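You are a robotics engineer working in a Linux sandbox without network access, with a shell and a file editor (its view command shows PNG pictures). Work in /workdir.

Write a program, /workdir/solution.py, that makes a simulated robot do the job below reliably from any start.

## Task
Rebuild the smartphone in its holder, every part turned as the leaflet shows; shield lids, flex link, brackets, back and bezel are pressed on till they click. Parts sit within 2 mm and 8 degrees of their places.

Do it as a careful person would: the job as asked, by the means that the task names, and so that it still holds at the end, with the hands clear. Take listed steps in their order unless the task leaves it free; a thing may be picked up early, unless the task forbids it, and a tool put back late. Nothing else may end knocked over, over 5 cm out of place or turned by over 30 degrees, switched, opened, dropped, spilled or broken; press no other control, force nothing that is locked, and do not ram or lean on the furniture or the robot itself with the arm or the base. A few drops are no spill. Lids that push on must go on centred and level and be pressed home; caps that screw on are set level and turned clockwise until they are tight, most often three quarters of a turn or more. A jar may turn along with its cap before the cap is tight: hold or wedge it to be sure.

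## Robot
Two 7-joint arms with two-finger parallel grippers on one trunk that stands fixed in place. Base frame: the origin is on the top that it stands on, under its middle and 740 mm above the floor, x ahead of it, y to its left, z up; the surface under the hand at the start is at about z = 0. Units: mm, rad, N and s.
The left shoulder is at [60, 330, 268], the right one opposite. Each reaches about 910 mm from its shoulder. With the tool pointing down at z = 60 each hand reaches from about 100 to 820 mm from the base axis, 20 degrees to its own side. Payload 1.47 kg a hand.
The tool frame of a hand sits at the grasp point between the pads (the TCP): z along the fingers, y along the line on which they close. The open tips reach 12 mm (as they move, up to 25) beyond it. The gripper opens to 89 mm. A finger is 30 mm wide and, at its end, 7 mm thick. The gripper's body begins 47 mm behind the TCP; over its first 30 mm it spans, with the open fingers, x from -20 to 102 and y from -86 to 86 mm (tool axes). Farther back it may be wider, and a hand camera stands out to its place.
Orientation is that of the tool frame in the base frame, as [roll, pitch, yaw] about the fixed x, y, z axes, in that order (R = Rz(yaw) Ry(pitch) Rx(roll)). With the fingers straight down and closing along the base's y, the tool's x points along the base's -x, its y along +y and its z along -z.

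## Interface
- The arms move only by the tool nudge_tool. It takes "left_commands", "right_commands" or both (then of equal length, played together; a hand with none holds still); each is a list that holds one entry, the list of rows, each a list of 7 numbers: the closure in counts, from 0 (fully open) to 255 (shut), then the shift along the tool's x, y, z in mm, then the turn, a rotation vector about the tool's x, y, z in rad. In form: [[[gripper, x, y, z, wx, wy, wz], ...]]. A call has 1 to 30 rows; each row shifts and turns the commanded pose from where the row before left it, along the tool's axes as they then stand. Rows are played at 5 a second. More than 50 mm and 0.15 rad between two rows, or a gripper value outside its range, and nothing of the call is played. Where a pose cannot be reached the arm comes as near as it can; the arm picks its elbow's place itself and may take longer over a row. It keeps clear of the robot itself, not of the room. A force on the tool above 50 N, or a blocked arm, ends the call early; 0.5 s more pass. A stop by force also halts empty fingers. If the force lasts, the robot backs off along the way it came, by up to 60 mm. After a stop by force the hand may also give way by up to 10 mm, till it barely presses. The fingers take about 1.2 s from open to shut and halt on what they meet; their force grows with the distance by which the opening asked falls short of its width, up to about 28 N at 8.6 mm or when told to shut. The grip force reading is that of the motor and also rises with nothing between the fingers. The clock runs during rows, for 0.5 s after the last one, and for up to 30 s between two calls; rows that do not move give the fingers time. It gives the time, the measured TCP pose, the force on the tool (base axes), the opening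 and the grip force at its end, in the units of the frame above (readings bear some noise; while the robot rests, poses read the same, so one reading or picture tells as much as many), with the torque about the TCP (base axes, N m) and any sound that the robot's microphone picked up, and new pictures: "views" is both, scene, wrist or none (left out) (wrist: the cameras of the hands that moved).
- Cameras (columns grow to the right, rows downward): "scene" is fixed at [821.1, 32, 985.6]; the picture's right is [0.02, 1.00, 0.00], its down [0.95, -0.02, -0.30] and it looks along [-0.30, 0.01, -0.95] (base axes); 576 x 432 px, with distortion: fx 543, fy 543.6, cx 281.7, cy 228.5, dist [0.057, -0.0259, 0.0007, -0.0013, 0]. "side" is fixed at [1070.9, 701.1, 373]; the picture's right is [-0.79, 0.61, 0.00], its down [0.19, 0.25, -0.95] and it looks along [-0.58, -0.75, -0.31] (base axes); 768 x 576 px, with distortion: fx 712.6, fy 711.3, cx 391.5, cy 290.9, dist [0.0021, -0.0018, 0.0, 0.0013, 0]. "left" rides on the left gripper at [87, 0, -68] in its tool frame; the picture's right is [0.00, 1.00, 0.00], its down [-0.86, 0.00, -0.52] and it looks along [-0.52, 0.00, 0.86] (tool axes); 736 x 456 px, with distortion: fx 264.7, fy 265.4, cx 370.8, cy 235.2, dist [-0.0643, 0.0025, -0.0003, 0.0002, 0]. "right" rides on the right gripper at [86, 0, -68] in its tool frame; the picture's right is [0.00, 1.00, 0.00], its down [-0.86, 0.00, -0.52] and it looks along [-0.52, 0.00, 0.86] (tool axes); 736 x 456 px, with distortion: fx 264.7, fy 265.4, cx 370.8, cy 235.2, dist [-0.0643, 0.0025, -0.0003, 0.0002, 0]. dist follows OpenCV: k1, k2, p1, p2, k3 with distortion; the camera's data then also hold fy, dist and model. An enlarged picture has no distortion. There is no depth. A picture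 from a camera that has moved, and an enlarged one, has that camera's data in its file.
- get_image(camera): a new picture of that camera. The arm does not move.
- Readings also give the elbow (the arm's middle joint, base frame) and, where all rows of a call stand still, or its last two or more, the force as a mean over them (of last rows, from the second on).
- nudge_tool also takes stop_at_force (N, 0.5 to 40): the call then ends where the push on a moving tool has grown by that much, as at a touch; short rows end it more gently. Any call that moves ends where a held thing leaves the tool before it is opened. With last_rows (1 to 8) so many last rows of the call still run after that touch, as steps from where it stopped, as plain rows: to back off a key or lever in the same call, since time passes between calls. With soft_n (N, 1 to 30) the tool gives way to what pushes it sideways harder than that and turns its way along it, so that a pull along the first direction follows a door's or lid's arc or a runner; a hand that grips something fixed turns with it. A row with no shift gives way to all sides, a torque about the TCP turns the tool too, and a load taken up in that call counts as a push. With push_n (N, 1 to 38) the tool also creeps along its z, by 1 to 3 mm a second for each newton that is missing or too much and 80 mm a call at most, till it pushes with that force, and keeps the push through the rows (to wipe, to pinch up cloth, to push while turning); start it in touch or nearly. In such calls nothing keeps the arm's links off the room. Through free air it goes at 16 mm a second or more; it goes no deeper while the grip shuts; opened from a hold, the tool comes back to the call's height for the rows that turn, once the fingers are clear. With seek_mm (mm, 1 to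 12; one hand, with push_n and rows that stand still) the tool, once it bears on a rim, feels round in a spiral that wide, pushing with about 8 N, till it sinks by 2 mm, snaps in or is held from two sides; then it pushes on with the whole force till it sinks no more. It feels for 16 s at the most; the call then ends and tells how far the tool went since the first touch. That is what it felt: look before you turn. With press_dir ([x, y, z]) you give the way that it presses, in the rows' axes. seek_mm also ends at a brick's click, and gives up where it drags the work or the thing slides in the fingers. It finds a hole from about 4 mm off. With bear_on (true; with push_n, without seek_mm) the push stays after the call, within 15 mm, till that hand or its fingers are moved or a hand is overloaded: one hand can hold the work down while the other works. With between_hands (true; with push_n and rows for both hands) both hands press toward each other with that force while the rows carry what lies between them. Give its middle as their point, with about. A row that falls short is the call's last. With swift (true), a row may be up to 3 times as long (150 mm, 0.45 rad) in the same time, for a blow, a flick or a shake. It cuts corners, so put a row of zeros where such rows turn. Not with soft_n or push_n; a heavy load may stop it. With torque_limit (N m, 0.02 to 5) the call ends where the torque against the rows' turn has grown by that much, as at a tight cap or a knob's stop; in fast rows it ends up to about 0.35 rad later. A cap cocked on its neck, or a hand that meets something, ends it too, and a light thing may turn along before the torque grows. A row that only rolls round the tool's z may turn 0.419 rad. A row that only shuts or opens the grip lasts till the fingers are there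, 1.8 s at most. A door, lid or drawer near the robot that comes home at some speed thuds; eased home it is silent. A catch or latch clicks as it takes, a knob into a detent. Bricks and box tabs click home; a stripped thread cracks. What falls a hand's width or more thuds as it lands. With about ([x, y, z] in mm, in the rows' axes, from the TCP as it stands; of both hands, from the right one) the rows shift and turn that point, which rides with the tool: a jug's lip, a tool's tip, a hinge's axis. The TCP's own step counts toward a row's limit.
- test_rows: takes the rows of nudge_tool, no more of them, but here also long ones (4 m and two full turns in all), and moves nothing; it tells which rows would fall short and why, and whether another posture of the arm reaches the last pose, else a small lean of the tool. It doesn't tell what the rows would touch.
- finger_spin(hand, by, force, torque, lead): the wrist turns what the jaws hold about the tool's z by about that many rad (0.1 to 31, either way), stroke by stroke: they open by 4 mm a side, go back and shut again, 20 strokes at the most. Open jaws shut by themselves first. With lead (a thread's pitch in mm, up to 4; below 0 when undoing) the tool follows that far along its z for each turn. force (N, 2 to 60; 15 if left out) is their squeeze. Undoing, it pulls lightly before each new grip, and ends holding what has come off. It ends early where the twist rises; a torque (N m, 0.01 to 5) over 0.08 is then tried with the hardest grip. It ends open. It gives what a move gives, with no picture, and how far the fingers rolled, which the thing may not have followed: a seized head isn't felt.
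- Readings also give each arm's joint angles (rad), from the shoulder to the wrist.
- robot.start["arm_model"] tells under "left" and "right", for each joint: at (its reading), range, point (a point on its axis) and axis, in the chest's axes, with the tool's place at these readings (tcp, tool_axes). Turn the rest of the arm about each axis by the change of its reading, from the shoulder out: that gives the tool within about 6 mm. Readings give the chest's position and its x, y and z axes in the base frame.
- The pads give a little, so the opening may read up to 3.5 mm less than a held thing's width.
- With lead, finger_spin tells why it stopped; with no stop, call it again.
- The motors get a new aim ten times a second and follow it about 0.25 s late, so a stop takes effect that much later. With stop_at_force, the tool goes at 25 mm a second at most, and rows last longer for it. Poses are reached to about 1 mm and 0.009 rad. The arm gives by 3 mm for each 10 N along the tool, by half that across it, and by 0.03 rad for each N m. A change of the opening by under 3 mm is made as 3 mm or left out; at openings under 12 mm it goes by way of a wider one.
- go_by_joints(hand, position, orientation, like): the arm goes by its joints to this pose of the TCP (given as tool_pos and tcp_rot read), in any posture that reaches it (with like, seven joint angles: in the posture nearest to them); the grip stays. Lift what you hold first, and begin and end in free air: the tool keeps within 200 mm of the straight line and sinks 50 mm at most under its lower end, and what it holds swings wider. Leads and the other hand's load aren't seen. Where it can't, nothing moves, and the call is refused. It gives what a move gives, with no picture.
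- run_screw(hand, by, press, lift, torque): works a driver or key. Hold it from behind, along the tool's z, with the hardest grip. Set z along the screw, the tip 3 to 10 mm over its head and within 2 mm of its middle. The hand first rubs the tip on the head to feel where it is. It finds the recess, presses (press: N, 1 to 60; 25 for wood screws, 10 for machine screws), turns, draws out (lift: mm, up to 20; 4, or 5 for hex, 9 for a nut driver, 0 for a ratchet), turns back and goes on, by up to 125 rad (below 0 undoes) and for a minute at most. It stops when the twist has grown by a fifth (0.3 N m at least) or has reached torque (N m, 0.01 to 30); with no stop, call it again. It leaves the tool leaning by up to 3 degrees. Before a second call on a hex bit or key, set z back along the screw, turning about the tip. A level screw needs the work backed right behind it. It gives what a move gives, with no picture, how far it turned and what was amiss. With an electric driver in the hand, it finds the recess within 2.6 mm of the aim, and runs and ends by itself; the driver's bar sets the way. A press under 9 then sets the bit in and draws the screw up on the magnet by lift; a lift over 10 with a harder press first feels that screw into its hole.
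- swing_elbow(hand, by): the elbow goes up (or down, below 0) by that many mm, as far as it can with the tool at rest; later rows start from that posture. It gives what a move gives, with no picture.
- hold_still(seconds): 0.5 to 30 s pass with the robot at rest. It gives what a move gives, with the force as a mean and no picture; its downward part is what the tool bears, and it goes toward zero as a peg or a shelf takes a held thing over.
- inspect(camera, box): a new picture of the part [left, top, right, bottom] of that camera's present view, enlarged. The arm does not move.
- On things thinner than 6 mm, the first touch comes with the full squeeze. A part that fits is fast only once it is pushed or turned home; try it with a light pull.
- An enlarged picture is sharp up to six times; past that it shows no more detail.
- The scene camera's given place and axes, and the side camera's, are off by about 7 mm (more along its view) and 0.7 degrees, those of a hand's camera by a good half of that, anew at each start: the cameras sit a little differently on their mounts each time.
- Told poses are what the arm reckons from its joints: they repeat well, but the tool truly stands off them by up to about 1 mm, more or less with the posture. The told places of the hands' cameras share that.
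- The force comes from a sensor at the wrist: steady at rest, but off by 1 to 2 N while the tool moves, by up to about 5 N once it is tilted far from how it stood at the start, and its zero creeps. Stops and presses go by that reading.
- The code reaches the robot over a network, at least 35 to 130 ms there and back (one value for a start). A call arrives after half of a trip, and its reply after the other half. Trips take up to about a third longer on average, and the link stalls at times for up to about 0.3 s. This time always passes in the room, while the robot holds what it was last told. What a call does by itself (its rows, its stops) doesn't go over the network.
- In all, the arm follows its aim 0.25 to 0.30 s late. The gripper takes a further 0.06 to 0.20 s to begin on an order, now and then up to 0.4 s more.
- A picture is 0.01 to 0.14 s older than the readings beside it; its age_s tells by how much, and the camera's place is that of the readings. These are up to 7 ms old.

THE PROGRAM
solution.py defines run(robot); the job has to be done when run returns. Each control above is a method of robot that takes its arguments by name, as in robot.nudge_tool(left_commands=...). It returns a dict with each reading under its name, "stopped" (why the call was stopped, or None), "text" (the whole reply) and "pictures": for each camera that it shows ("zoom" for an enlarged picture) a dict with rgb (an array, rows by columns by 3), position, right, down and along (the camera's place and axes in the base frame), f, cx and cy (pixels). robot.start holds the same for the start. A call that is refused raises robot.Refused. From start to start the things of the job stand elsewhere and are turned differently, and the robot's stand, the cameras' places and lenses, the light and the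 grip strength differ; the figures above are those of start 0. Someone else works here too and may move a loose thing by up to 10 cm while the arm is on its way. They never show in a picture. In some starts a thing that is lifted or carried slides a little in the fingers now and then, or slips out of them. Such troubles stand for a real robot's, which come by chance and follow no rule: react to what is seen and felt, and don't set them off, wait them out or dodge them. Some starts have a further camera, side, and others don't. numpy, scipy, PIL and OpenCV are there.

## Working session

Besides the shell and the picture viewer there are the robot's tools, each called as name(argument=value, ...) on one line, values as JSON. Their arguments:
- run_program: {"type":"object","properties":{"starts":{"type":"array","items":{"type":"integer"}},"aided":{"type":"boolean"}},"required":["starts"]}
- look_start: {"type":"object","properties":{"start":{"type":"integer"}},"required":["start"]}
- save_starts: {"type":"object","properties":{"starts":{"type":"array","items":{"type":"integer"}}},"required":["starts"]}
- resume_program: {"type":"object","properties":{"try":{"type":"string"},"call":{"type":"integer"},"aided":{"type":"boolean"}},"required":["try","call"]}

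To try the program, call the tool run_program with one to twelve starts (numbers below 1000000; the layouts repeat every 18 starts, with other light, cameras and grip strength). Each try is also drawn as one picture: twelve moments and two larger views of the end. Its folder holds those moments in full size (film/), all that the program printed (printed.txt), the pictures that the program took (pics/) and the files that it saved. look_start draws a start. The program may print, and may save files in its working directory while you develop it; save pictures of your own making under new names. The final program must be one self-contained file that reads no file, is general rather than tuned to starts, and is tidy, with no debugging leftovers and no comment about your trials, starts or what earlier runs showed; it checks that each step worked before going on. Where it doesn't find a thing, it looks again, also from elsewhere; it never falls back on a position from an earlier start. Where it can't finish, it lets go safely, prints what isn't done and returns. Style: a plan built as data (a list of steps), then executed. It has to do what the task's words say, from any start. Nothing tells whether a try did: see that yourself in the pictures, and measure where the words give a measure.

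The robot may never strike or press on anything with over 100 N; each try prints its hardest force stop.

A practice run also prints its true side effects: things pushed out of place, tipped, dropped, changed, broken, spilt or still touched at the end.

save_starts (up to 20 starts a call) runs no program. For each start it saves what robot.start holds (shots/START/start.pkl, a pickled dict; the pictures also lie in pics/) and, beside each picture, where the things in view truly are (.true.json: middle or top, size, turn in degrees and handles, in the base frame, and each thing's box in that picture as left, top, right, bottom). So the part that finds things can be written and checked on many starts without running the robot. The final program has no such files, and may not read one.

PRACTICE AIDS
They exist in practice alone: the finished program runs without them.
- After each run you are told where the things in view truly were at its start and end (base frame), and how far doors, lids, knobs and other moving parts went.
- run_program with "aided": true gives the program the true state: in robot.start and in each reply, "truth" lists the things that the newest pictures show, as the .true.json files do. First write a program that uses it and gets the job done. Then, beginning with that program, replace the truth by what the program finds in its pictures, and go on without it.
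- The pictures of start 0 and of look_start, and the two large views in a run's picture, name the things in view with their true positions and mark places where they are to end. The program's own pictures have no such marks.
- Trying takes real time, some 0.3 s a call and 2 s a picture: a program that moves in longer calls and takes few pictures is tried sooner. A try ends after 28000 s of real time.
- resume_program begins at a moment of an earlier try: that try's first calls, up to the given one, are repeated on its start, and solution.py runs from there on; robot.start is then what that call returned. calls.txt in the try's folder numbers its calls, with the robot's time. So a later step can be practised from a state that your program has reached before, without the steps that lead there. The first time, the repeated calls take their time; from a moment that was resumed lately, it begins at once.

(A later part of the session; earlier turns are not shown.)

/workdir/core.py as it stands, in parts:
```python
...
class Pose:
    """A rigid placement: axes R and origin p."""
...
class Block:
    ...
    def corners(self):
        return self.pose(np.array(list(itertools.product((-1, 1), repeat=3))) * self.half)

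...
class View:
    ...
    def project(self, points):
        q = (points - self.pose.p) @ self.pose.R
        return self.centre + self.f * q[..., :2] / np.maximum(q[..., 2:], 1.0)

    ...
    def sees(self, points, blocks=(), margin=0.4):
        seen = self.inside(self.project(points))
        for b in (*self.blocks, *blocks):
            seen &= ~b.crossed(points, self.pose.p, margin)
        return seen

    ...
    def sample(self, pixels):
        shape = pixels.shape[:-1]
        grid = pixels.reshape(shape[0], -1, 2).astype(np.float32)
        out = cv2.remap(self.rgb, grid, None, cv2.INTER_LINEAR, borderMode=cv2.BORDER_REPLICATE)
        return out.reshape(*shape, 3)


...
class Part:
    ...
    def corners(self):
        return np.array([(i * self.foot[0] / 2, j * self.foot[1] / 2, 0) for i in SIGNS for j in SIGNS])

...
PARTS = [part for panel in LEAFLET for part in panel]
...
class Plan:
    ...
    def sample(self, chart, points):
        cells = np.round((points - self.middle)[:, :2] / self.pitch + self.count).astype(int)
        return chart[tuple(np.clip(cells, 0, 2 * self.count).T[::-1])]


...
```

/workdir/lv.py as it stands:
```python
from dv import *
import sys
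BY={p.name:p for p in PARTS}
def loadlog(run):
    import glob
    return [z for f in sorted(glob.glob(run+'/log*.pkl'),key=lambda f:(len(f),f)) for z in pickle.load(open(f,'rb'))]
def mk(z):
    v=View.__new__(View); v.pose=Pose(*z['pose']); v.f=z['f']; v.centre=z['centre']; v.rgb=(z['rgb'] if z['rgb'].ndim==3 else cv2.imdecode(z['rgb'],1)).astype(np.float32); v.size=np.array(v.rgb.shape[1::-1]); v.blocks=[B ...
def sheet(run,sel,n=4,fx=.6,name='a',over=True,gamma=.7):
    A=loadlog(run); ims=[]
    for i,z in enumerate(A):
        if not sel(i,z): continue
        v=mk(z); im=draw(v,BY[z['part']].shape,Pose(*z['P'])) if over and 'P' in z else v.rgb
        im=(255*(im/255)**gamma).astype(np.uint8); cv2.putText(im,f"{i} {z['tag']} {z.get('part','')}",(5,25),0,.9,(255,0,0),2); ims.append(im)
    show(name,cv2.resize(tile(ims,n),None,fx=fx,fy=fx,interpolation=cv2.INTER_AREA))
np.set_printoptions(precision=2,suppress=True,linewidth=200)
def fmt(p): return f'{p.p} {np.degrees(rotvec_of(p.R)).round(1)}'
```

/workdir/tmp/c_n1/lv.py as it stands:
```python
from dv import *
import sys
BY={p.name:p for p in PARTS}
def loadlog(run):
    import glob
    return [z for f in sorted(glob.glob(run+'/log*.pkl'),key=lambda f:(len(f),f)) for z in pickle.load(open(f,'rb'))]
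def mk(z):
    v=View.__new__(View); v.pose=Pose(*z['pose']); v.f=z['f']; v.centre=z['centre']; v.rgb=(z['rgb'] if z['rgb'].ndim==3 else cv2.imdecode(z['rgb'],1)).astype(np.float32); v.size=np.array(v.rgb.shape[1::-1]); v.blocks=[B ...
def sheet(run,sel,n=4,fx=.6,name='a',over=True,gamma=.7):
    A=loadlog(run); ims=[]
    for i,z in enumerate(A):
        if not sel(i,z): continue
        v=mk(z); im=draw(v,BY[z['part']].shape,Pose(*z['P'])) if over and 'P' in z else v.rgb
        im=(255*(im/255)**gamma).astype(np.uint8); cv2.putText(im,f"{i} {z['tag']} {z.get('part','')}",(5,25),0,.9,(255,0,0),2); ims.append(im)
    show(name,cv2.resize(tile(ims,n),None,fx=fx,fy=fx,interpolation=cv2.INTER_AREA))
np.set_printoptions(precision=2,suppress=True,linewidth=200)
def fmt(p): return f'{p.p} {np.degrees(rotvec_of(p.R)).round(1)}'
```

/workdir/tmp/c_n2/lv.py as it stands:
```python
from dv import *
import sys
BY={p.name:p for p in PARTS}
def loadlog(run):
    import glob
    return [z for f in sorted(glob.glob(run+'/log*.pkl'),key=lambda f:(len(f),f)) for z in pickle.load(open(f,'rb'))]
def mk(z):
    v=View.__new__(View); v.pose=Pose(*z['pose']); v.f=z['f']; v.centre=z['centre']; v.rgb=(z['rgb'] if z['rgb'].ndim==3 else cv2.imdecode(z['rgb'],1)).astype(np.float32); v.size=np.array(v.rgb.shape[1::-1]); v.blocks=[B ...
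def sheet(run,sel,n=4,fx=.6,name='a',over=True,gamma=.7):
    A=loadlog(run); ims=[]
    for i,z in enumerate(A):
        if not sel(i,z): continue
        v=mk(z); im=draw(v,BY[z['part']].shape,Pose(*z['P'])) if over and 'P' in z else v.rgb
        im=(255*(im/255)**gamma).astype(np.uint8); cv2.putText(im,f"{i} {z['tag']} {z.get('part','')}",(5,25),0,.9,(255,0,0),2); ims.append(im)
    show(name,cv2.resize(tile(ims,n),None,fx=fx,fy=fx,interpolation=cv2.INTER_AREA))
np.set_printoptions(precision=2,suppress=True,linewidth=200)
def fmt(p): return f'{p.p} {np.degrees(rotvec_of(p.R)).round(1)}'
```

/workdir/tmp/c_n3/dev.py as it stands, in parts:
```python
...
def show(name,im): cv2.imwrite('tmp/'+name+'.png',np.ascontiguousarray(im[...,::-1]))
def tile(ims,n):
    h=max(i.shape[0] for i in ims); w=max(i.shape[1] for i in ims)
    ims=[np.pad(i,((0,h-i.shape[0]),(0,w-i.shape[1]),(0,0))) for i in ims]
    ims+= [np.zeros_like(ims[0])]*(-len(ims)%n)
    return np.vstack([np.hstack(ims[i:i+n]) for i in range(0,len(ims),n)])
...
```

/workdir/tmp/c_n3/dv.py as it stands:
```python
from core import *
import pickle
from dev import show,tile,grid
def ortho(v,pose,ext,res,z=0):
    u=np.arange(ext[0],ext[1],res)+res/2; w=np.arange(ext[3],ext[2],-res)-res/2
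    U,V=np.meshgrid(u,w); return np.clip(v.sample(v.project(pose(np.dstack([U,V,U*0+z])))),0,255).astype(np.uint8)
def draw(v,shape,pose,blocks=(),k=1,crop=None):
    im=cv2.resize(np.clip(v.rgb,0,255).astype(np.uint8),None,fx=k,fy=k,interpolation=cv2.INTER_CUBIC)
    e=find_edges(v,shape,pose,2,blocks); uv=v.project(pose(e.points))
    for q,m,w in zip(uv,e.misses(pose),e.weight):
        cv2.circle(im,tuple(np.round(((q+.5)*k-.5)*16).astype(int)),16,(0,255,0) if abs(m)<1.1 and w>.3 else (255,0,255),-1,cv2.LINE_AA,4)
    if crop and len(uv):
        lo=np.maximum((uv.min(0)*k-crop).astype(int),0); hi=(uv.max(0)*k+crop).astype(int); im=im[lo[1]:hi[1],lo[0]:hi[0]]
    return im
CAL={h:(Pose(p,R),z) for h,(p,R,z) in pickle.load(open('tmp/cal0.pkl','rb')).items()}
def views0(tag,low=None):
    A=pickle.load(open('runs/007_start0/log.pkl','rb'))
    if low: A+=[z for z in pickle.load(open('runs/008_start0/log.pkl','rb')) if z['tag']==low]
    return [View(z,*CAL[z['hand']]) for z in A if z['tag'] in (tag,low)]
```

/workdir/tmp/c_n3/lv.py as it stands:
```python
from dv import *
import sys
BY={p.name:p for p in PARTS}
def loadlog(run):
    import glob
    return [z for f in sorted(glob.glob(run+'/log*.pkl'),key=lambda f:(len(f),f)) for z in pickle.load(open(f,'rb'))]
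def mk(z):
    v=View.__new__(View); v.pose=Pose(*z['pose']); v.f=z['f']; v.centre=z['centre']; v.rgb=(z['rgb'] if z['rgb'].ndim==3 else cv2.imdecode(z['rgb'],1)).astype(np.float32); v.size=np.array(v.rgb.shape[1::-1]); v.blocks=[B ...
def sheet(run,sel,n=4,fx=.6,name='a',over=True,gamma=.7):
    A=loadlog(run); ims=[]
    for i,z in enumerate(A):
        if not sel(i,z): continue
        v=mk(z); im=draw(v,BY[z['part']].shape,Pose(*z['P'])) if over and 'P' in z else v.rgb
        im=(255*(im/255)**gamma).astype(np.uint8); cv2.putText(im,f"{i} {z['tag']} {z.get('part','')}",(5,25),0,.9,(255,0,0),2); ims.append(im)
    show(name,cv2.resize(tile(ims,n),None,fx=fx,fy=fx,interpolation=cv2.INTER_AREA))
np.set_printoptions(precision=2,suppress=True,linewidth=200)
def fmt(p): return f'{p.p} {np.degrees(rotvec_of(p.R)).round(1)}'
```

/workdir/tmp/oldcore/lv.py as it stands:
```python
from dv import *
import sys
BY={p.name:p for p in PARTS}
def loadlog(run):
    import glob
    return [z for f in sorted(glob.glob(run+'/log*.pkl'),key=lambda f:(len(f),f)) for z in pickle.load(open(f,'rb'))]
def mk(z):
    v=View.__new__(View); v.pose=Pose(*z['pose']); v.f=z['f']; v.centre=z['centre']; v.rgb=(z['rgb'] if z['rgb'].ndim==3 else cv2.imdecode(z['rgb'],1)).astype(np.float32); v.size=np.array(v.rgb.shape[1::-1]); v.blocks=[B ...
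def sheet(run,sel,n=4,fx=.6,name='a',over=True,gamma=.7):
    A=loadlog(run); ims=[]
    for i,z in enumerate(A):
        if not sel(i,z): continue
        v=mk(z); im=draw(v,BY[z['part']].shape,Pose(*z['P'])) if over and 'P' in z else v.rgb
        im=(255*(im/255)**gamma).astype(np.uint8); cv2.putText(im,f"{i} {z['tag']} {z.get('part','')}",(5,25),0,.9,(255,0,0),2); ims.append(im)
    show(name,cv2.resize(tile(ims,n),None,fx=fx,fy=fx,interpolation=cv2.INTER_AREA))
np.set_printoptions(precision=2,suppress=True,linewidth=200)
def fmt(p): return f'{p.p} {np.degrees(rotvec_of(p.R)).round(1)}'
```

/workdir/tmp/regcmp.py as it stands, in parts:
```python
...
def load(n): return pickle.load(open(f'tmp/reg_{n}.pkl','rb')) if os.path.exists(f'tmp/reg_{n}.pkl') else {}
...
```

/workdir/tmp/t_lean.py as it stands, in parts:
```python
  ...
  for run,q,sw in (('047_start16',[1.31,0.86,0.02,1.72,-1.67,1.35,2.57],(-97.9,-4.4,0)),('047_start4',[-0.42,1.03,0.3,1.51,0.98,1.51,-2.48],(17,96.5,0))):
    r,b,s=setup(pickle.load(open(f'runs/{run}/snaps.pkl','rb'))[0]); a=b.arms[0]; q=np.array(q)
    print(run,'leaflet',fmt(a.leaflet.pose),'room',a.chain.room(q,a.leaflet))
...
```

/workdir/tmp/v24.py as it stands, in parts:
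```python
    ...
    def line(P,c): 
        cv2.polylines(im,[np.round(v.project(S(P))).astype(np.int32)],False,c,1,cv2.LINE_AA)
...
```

```bash
cd /workdir && cat src/e_sight.py; sed -n 60,170p src/a_geom.py
```

```text
# ---------------------------------------------------------------- finding things in pictures

def edge_field(image, floor):
    """The direction of the edges at each pixel, as the doubled angle's cosine and sine; faint ones count for less."""
    gx, gy = (cv2.Sobel(image, cv2.CV_32F, *d, scale=1 / 8) for d in ((1, 0), (0, 1)))
    tensor = cv2.GaussianBlur(np.dstack([np.sum(gy * gy - gx * gx, 2), -np.sum(2 * gx * gy, 2)]), (0, 0), 0.6)
    return tensor / (np.linalg.norm(tensor, axis=2, keepdims=True) + floor)


def doubled(direction):
    angle = 2 * np.arctan2(direction[..., 1], direction[..., 0])
    return np.stack([np.cos(angle), np.sin(angle)], -1)


def shifted(chart, shifts):
    """Copies of a map, each read from further along by one of the shifts."""
    margin = np.abs(shifts).max()
    windows = np.lib.stride_tricks.sliding_window_view(np.pad(chart, margin), chart.shape)
    return windows[tuple((margin + shifts).T[::-1])]


class Plan:
    """A piece of a view, redrawn as seen from above on the level of its middle."""

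    def __init__(self, view, middle, half, pitch):
        self.view, self.middle, self.pitch = view, np.array(middle, float), pitch
        self.count = (np.broadcast_to(half, 2) / pitch).astype(int)
        x, y = np.meshgrid(*((np.arange(-2 * n, 2 * n + 2) - 0.5) * pitch / 2 for n in self.count))
        pixels = view.project(self.middle + np.dstack([x, y, 0 * x]))
        image = cv2.resize(np.sqrt(view.sample(pixels) + 10), None, fx=0.5, fy=0.5, interpolation=cv2.INTER_AREA)
        self.image = cv2.GaussianBlur(image, (0, 0), 0.6)
        self.seen = view.inside(pixels[::2, ::2]) & ~view.hidden(pixels[::2, ::2])
        self.field = edge_field(self.image, 0.06) * self.seen[..., None]

    def place(self, cell):
        return self.middle + np.array([*(cell - self.count) * self.pitch, 0])

    @property
    def slope(self):
        """How far a thing seems to move over the plan for each mm that it rises."""
        sight = self.middle - self.view.pose.p
        return sight[:2] / -sight[2]

    def match(self, shape, pose):
        """How well the edges of the shape, as it lies in the plan's middle, suit each place of the plan."""
        eye = self.view.pose.p
        index, points, _ = shape.contour(pose, eye)
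        ends = [pose(points + t * shape.along[index]) for t in (0, 0.1)]
        a, b = (eye + (e - eye) * (self.middle[2] - eye[2]) / (e[:, 2:] - eye[2]) for e in ends)
        cells = np.round((a - self.middle)[:, :2] / self.pitch).astype(int)
        half = np.abs(cells).max(0)
        kernel = np.zeros((2 * half[1] + 1, 2 * half[0] + 1, 2), np.float32)
        np.add.at(kernel, tuple((cells + half).T[::-1]), doubled(b - a) / len(a))
        padded = cv2.copyMakeBorder(self.field, half[1], half[1], half[0], half[0], cv2.BORDER_CONSTANT)
        return cv2.matchTemplate(padded, kernel, cv2.TM_CCORR)

    def search(self, shape, poses, keep=2, others=()):
        """The best matches among the poses, each shifted anywhere in the plan, as (score, pose).

        With plans of the same place from other views, the poses also slide along this view's line of sight.
        """
        rises, found = spread(28, 2 * self.pitch) if others else np.zeros(1), []
        shifts = [np.round(np.outer(rises, plan.slope - self.slope) / self.pitch).astype(int) for plan in others]
        for pose in poses:
            pose = pose.moved((self.middle - pose(shape.middle)) * (1, 1, 0))
            stack = sum((shifted(plan.match(shape, pose), shift) for plan, shift in zip(others, shifts)),
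                        self.match(shape, pose)[None])
            for _ in range(keep):
                level, row, column = np.unravel_index(stack.argmax(), stack.shape)
                shift = self.place(np.array([column, row])) - self.middle + rises[level] * np.r_[-self.slope, 1]
                found.append((stack[level, row, column] / (1 + len(others)), pose.moved(shift)))
                stack[tuple(slice(max(0, i - n), i + n + 1) for i, n in ((level, 1), (row, 4), (column, 4)))] = -1
        return sorted(found, key=lambda item: -item[0])

    def shows(self, colour):
        return np.sum(likeness(colour, self.image[self.seen] ** 2 - 10) > 0.5) > 10

    def beside(self, blocks, margin):
        """A map (0 or 1) of what is seen other than the blocks and a margin round them."""
        chart, eye = self.seen.astype(np.uint8), self.view.pose.p
        for corners in map(Block.corners, blocks):
            shadow = eye + (corners - eye) * (self.middle[2] - eye[2]) / (corners[:, 2:] - eye[2])
            outline = cv2.convexHull(np.round((shadow - self.middle)[:, :2] / self.pitch + self.count).astype(np.int32))
            cv2.fillConvexPoly(chart, outline, 0)
            cv2.polylines(chart, [outline], True, 0, int(2 * margin / self.pitch))
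        return chart

    def spots(self, known):
        """Places beside the known blocks where edges of several directions lie close together, as round a small thing."""
        field = edge_field(self.image, 0.4) * self.beside(known, 2.5)[..., None]
        mass = cv2.GaussianBlur(np.linalg.norm(field, axis=2), (0, 0), 6.5)
        mass -= np.linalg.norm(cv2.GaussianBlur(field, (0, 0), 6.5), axis=2)
        peaks = (mass > 0.1) & (mass == cv2.dilate(mass, np.ones((9, 9))))
        return [self.place(cell[::-1]) for cell in np.argwhere(peaks)]

    @cached_property
    def matted(self):
        """A map of what has the mat's colour."""
        return likeness("white", self.image.reshape(-1, 3) ** 2 - 10).reshape(self.seen.shape) > 0.4

    def bare(self, step):
        """Places on the bare mat, each with its distance from the nearest edge of anything."""
        plain = self.matted & self.seen & (np.linalg.norm(edge_field(self.image, 0.4), axis=2) < 0.15)
        room = cv2.distanceTransform(np.pad(plain, 1).astype(np.uint8), cv2.DIST_L2, 5)[1:-1, 1:-1] * self.pitch
        cells = step * np.argwhere(room[::step, ::step] > 18)
        return [(self.place(cell[::-1]), room[tuple(cell)]) for cell in cells]

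    def mat(self, own):
        """A map (0 or 1) of the mat round the block own, a little enlarged."""
        chart = (self.matted & (self.beside([own], 1) == self.seen)).astype(np.uint8)
        return cv2.dilate(cv2.morphologyEx(chart, cv2.MORPH_OPEN, np.ones((9, 9))), np.ones((7, 7)))

    def clutter(self, own):
        """A map (0 or 1) of the things with sharp edges, other than the block own; shadows are too soft to count."""
        fine, coarse = (cv2.GaussianBlur(self.image.mean(2), (0, 0), mm / self.pitch) for mm in (0.4, 1))
        edges = cv2.morphologyEx((np.abs(fine - coarse) > 0.16) * self.beside([own], 3), cv2.MORPH_OPEN, np.ones((2, 2)))
        return cv2.morphologyEx(edges, cv2.MORPH_CLOSE, np.ones((int(7 / self.pitch) + 1,) * 2))

    def sample(self, chart, points):
        cells = np.round((points - self.middle)[:, :2] / self.pitch + self.count).astype(int)
        return chart[tuple(np.clip(cells, 0, 2 * self.count).T[::-1])]


@dataclass(eq=False)
class Sighting:
    """Where a part seems to lie, and how well (0 to 1) the pictures bear that out."""
    part: Part
    pose: Pose
    score: float
    marks: float = np.nan

    @property
    def middle(self):
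        return self.pose(self.part.shape.middle)

    @property
    def span(self):
        """The heights of its lowest and its highest point."""
        return np.sort(self.pose(self.part.solid)[:, 2])[[0, -1]]

    def covers(self, place, margin=2.0):
        bounds = self.part.shape.bounds(self.pose)
        return np.all(np.abs(bounds.pose.inv((*place[:2], self.middle[2]))) < np.maximum(bounds.half + margin, 1))

    def rivals(self, other):
        return apart(self.middle, other.middle) < 7 or self.covers(other.middle) or other.covers(self.middle)


def sort_out(sightings):
    """The best sighting of each part, with no two of them in one place."""
    chosen = {}
    for sighting in sorted(sightings, key=lambda s: -s.score):
        if sighting.part not in chosen and not any(map(sighting.rivals, chosen.values())):
            chosen[sighting.part] = sighting
    return chosen


LEVEL, OVERTURNED = (0, 0), (np.pi, np.pi)
ASKEW = (0.01, 1.0), (1.0, 2.2), (2.2, 3.13), OVERTURNED


def attitudes(part, step, band):
    """The turns in which a part may lie, tipped about one of its edges by an angle within the band."""
    level = band[0] == band[1]
    for axis in (X,) if level else {1: (X, Y, -X, -Y), 2: (X, Y), 4: (X,)}[part.turns]:
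        length = part.shape.size[:2] @ np.abs(axis[1::-1])
        for lean in np.linspace(0, np.pi, 1 + 8 * int(np.ceil(length / 50))):
            if band[0] <= lean <= band[1] and length * np.sin(lean) < 45:
                for yaw in spread(2 * np.pi / (part.turns if level else 1), step):
                    yield turn(yaw * Z) @ turn(lean * axis)


def recognise(views, part, middle, half, band=LEVEL, blocks=(), tries=2, floor=-np.inf):
    """The best sightings of a part whose middle lies within half of the given one."""
    shape, level = part.shape, band[0] == band[1]
    breadth = np.sqrt(shape.size[0] * shape.size[1]) / 36 if views[1:] else shape.radius / 28
    pitch = float(np.clip(breadth, 0.4, 2)) * (1 if level else 1.3)
    plans = [Plan(view, middle + shape.size[2] / 2 * Z, np.add(half, shape.radius), pitch) for view in views]
    colours = [piece.colour for piece in shape.pieces[:3 if band is LEVEL else 1] if any(HUES.get(piece.colour, ()))]
    if not all(any(plan.shows(colour) for plan in plans) for colour in colours):
        return []
    poses = [Pose(middle - R @ shape.middle, R) for R in attitudes(part, min(2.6 * pitch / shape.radius, 0.2), band)]
    matches = [(score, pose) for score, pose in plans[0].search(shape, poses, 1 + len(views), plans[1:])
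               if pose(part.solid)[:, 2].min() > floor - 3 * pitch]
    matches = [(score * colour_score(views, shape, pose), pose) for score, pose in matches[:(15 if level else 25) * tries]]
    starts, found = [], []
    for score, pose in sorted(matches, key=lambda item: -item[0]):
        if score > 0.12 and len(starts) < tries and all(
                np.linalg.norm(pose.p - q.p) + shape.radius * np.linalg.norm(pose.R - q.R) > 6 * pitch for q in starts):
            starts.append(pose)
    for pose in starts:
        lean, reaches = (0.005, (6, 3, 2, 1.5)) if level else (0.2, (9, 6, 4, 3, 2, 1.5))
        pose, _ = fit(views, shape, pose, (3, 3, 3, lean, lean, 0.2), reaches, blocks)
        score, marks = edges_shown(views, shape, pose, blocks)
        shown = max(view.sees(pose(shape.point), blocks, 0).mean() for view in views)
        score *= min(1, shown / 0.55) * colour_score(views, shape, pose, blocks) ** 0.7
        found.append(Sighting(part, pose, score, marks))
    return sorted(found, key=lambda sighting: -sighting.score)


def search_near(view, shape, pose, within, pitch=0.4):
    """The pose, shifted sideways by up to within to where the view shows the shape best."""
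    level = pose(shape.middle) + shape.size[2] / 2 * Z
    return Plan(view, level, shape.radius + within, pitch).search(shape, [pose], 1)[0]


def find_sheet(view):
    """The leaflet, which leans back between the robot and the mat."""
    shifts = np.array([(x, y, 0) for x in range(220, 400, 6) for y in range(-360, 361, 6)])
    found = []
    for yaw in np.arange(-0.3, 0.31, 0.025):
        pose = flat(0, 0, 0, yaw) @ SHEET_LEAN
        a, b = (view.project(pose(SHEET.point + t * SHEET.along) + shifts[:, None]) for t in (0, 1))
        field = cv2.remap(view.field, a.astype(np.float32), None, cv2.INTER_LINEAR)
        scores = np.sum(field * doubled(b - a), 2).mean(1)
        found.append((scores.max(), pose.moved(shifts[scores.argmax()])))
    return fit([view], SHEET, max(found, key=lambda item: item[0])[1], (10, 10, 3, 0.01, 0.01, 0.05))


def find_frame_near(view, guess, riders=()):
    """The frame's pose as one view has it, whose camera may be a centimetre off its told place."""
    found = [Plan(view, guess.p + dz * Z, 130, 1.0).search(HOLDER, [guess.moved(dz * Z)], 1)[0]
             for dz in range(-12, 13, 3)]
    tries = sorted(found, key=lambda item: -item[0])[:3]
    return max((fit([view], FRAME, pose, (5, 5, 5, 0.02, 0.02, 0.05), (8, 5, 3, 2, 1.5), riders=riders)
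                for _, pose in tries), key=lambda item: item[1])


def solve_camera(arm, frame, edges):
    """Set where the hand's camera truly sits from views of the frame's edges; gives the frame's pose."""
    def misses(x):
        for e in edges:
            e.view.correct(arm.camera @ Pose(x[6:9], turn(x[9:12])), 1 + x[12])
        return np.concatenate([e.misses(frame.moved(x[:3] + own, x[3:6]))
                               for e, own in zip(edges, x[13:].reshape(-1, 3))])

    x = np.zeros(13 + 3 * len(edges))
    for scale in (5, 2, 0.5, 0.3):
        x = solve(misses, x, np.concatenate([e.weight * e.trust for e in edges]),
                  lambda y: np.r_[y[6:9] / 10, y[12] / 0.003, y[13:] / 0.1], scale)
    arm.camera, arm.zoom = arm.camera @ Pose(x[6:9], turn(x[9:12])), 1 + x[12]
    return frame.moved(x[:3], x[3:6])
    def yaw(self):
        return np.arctan2(self.R[1, 0], self.R[0, 0])

    @property
    def tilt(self):
        return np.arccos(np.clip(self.R[2, 2], -1, 1))

    def moved(self, shift, rotvec=(0, 0, 0)):
        """Shifted and turned about its own origin, both in the outer axes."""
        return Pose(self.p + shift, turn(rotvec) @ self.R)


def flat(x, y, z, yaw=0.0):
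    return Pose((x, y, z), turn(yaw * Z))


@dataclass
class Block:
    """An oriented box that hides things or stands in the way."""
    pose: Pose
    half: np.ndarray

    def corners(self):
        return self.pose(np.array(list(itertools.product((-1, 1), repeat=3))) * self.half)

    def distance(self, points):
        return np.linalg.norm(np.maximum(np.abs(self.pose.inv(points)) - self.half, 0), axis=-1)

    def crossed(self, points, eye, margin=0.0):
        """Which of the lines from the points to the eye pass through the box."""
        local = self.pose.inv
        a = local(points)
        d = local(eye) - a
        d[np.abs(d) < 1e-9] = 1e-9
        t = np.stack([(s * (self.half + margin) - a) / d for s in (-1, 1)])
        enter, leave = t.min(0).max(1), t.max(0).min(1)
        return (enter < leave) & (leave > 0) & (enter < 1)

    def headroom(self, points, margin):
        """How far the points can sink before one that is within margin of the box's outline meets its top."""
        local = flat(*self.pose.p, self.pose.yaw).inv
        half = np.abs(local.R @ self.pose.R) @ self.half
        q = local(points)
        return np.min(q[np.all(np.abs(q[:, :2]) < half[:2] + margin, axis=1), 2], initial=np.inf) - half[2]


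def headroom(points, blocks, margin):
    middle = points.mean(0)
    radius = np.linalg.norm(points - middle, axis=1).max() + 2 * margin
    return min((b.headroom(points, margin) for b in blocks
                if np.hypot(*(b.pose.p - middle)[:2]) < radius + np.linalg.norm(b.half)), default=np.inf)


def block(pose, lo, hi):
    lo, hi = np.array(lo, float), np.array(hi, float)
    return Block(pose @ Pose((lo + hi) / 2), np.abs(hi - lo) / 2)


class View:
    """An undistorted picture from a hand's camera, with the boxes that stand before it."""

    def __init__(self, picture, tool, camera, zoom, blocks):
        self.tool, self.told_f, self.blocks = tool, picture["f"], blocks
        self.centre = np.array([picture["cx"], picture["cy"]]) - 0.5
        self.rgb = cv2.GaussianBlur(np.asarray(picture["rgb"], np.float32), (0, 0), 0.7)
        self.size = np.array(self.rgb.shape[1::-1])
        self.correct(camera, zoom)

    @cached_property
    def field(self):
        return cv2.GaussianBlur(edge_field(np.sqrt(self.rgb + 10), 0.02), (0, 0), 2)

    def correct(self, camera, zoom):
        self.pose, self.f = self.tool @ camera, self.told_f * zoom

    def relative_to(self, pose):
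        """The same view in the axes of a pose."""
        view = copy.copy(self)
        view.pose, view.blocks = pose.inv @ self.pose, [Block(pose.inv @ b.pose, b.half) for b in self.blocks]
        return view

    def project(self, points):
        q = (points - self.pose.p) @ self.pose.R
        return self.centre + self.f * q[..., :2] / np.maximum(q[..., 2:], 1.0)

    def pixels_per_mm(self, point):
        return self.f / max((point - self.pose.p) @ self.pose.R[:, 2], 1.0)

    def inside(self, pixels, border=4):
        return np.all((pixels > border) & (pixels < self.size - 1 - border), axis=-1)

    def sees(self, points, blocks=(), margin=0.4):
        seen = self.inside(self.project(points))
        for b in (*self.blocks, *blocks):
            seen &= ~b.crossed(points, self.pose.p, margin)
        return seen

    def hidden(self, pixels):
        """Which pixels show the boxes that stand before the camera."""
        mask = np.zeros(self.size[::-1], np.uint8)
        for b in self.blocks:
            outline = cv2.convexHull(np.clip(self.project(b.corners()), -9999, 9999).astype(np.int32))
            cv2.fillConvexPoly(mask, outline, 1)
        cells = np.clip(pixels, 0, self.size - 1).astype(int)
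        return cv2.dilate(mask, np.ones((9, 9)))[cells[..., 1], cells[..., 0]] > 0

    def sample(self, pixels):
        shape = pixels.shape[:-1]
        grid = pixels.reshape(shape[0], -1, 2).astype(np.float32)
        out = cv2.remap(self.rgb, grid, None, cv2.INTER_LINEAR, borderMode=cv2.BORDER_REPLICATE)
        return out.reshape(*shape, 3)
```

```bash
cd /workdir && cat > tmp/stands.py <<'E'
from lv import *
import glob
best={}
order=[p.name for p in PARTS]
for run in sorted(glob.glob('runs/049_start*'))[:8]+['runs/047_start4','runs/047_start13']:
    SN=pickle.load(open(run+'/snaps.pkl','rb')); A=loadlog(run); st=SN[-1]['stands']
    cur=0
    for i,z in enumerate(A):
        if z['tag'] in('seat',): cur=max(cur,order.index(z['part'])+1)
        for n,p in st.items():
            if order.index(n)<cur or ('047' in run and i>len(A)*.8 and n in('back','bezel')):
                P=Pose(*p); eye=np.array(z['pose'][0]); R=np.array(z['pose'][1]); d=P.p-eye; q=d@R
                if q[2]<50 or z['tag'] in('after','review'): continue
                px=z['centre']+z['f']*q[:2]/q[2]; m=(BY[n].shape.radius*.9+5)*z['f']/q[2]
                if m<px[0]<736-m and m<px[1]<456-m:
                    sc=min(z['f'],1590)/q[2]*(abs(d[2])/np.linalg.norm(d))**3
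                    v=mk(z)
                    if v.sees(P(BY[n].corners())).all(): best.setdefault(n,[]).append((sc,run,i,z,P))
ims=[]
for n in order:
    for sc,run,i,z,P in sorted(best.get(n,[]),key=lambda t:-t[0])[:2]:
        v=mk(z); h=45 if n!='back' else 80; g=np.linspace(-h,h,360); x,y=np.meshgrid(g,-g)
        im=v.sample(v.project(P(np.dstack([x,y,0*x])))); im=np.ascontiguousarray(np.clip((im-im.mean())*2+128,0,255).astype(np.uint8))
        for k in range(-80,81,10):
            u=int((k+h)/2/h*359); cv2.line(im,(u,0),(u,8 if k else 20),(255,0,0)); cv2.line(im,(0,u),(8 if k else 20,u),(255,0,0))
        c=BY[n].corners()[[0,1,3,2]]; cv2.polylines(im,[np.int32(np.c_[(c[:,0]+h),(h-c[:,1])]/2/h*359)],True,(0,160,0),1)
        cv2.putText(im,f'{n} {run[-2:]}:{i}',(25,30),0,.55,(255,0,0),1); ims.append(im)
show('a',tile(ims,5)); print(len(ims))
E
PYTHONPATH=$PYTHONPATH:. python tmp/stands.py
```

```text
16
```

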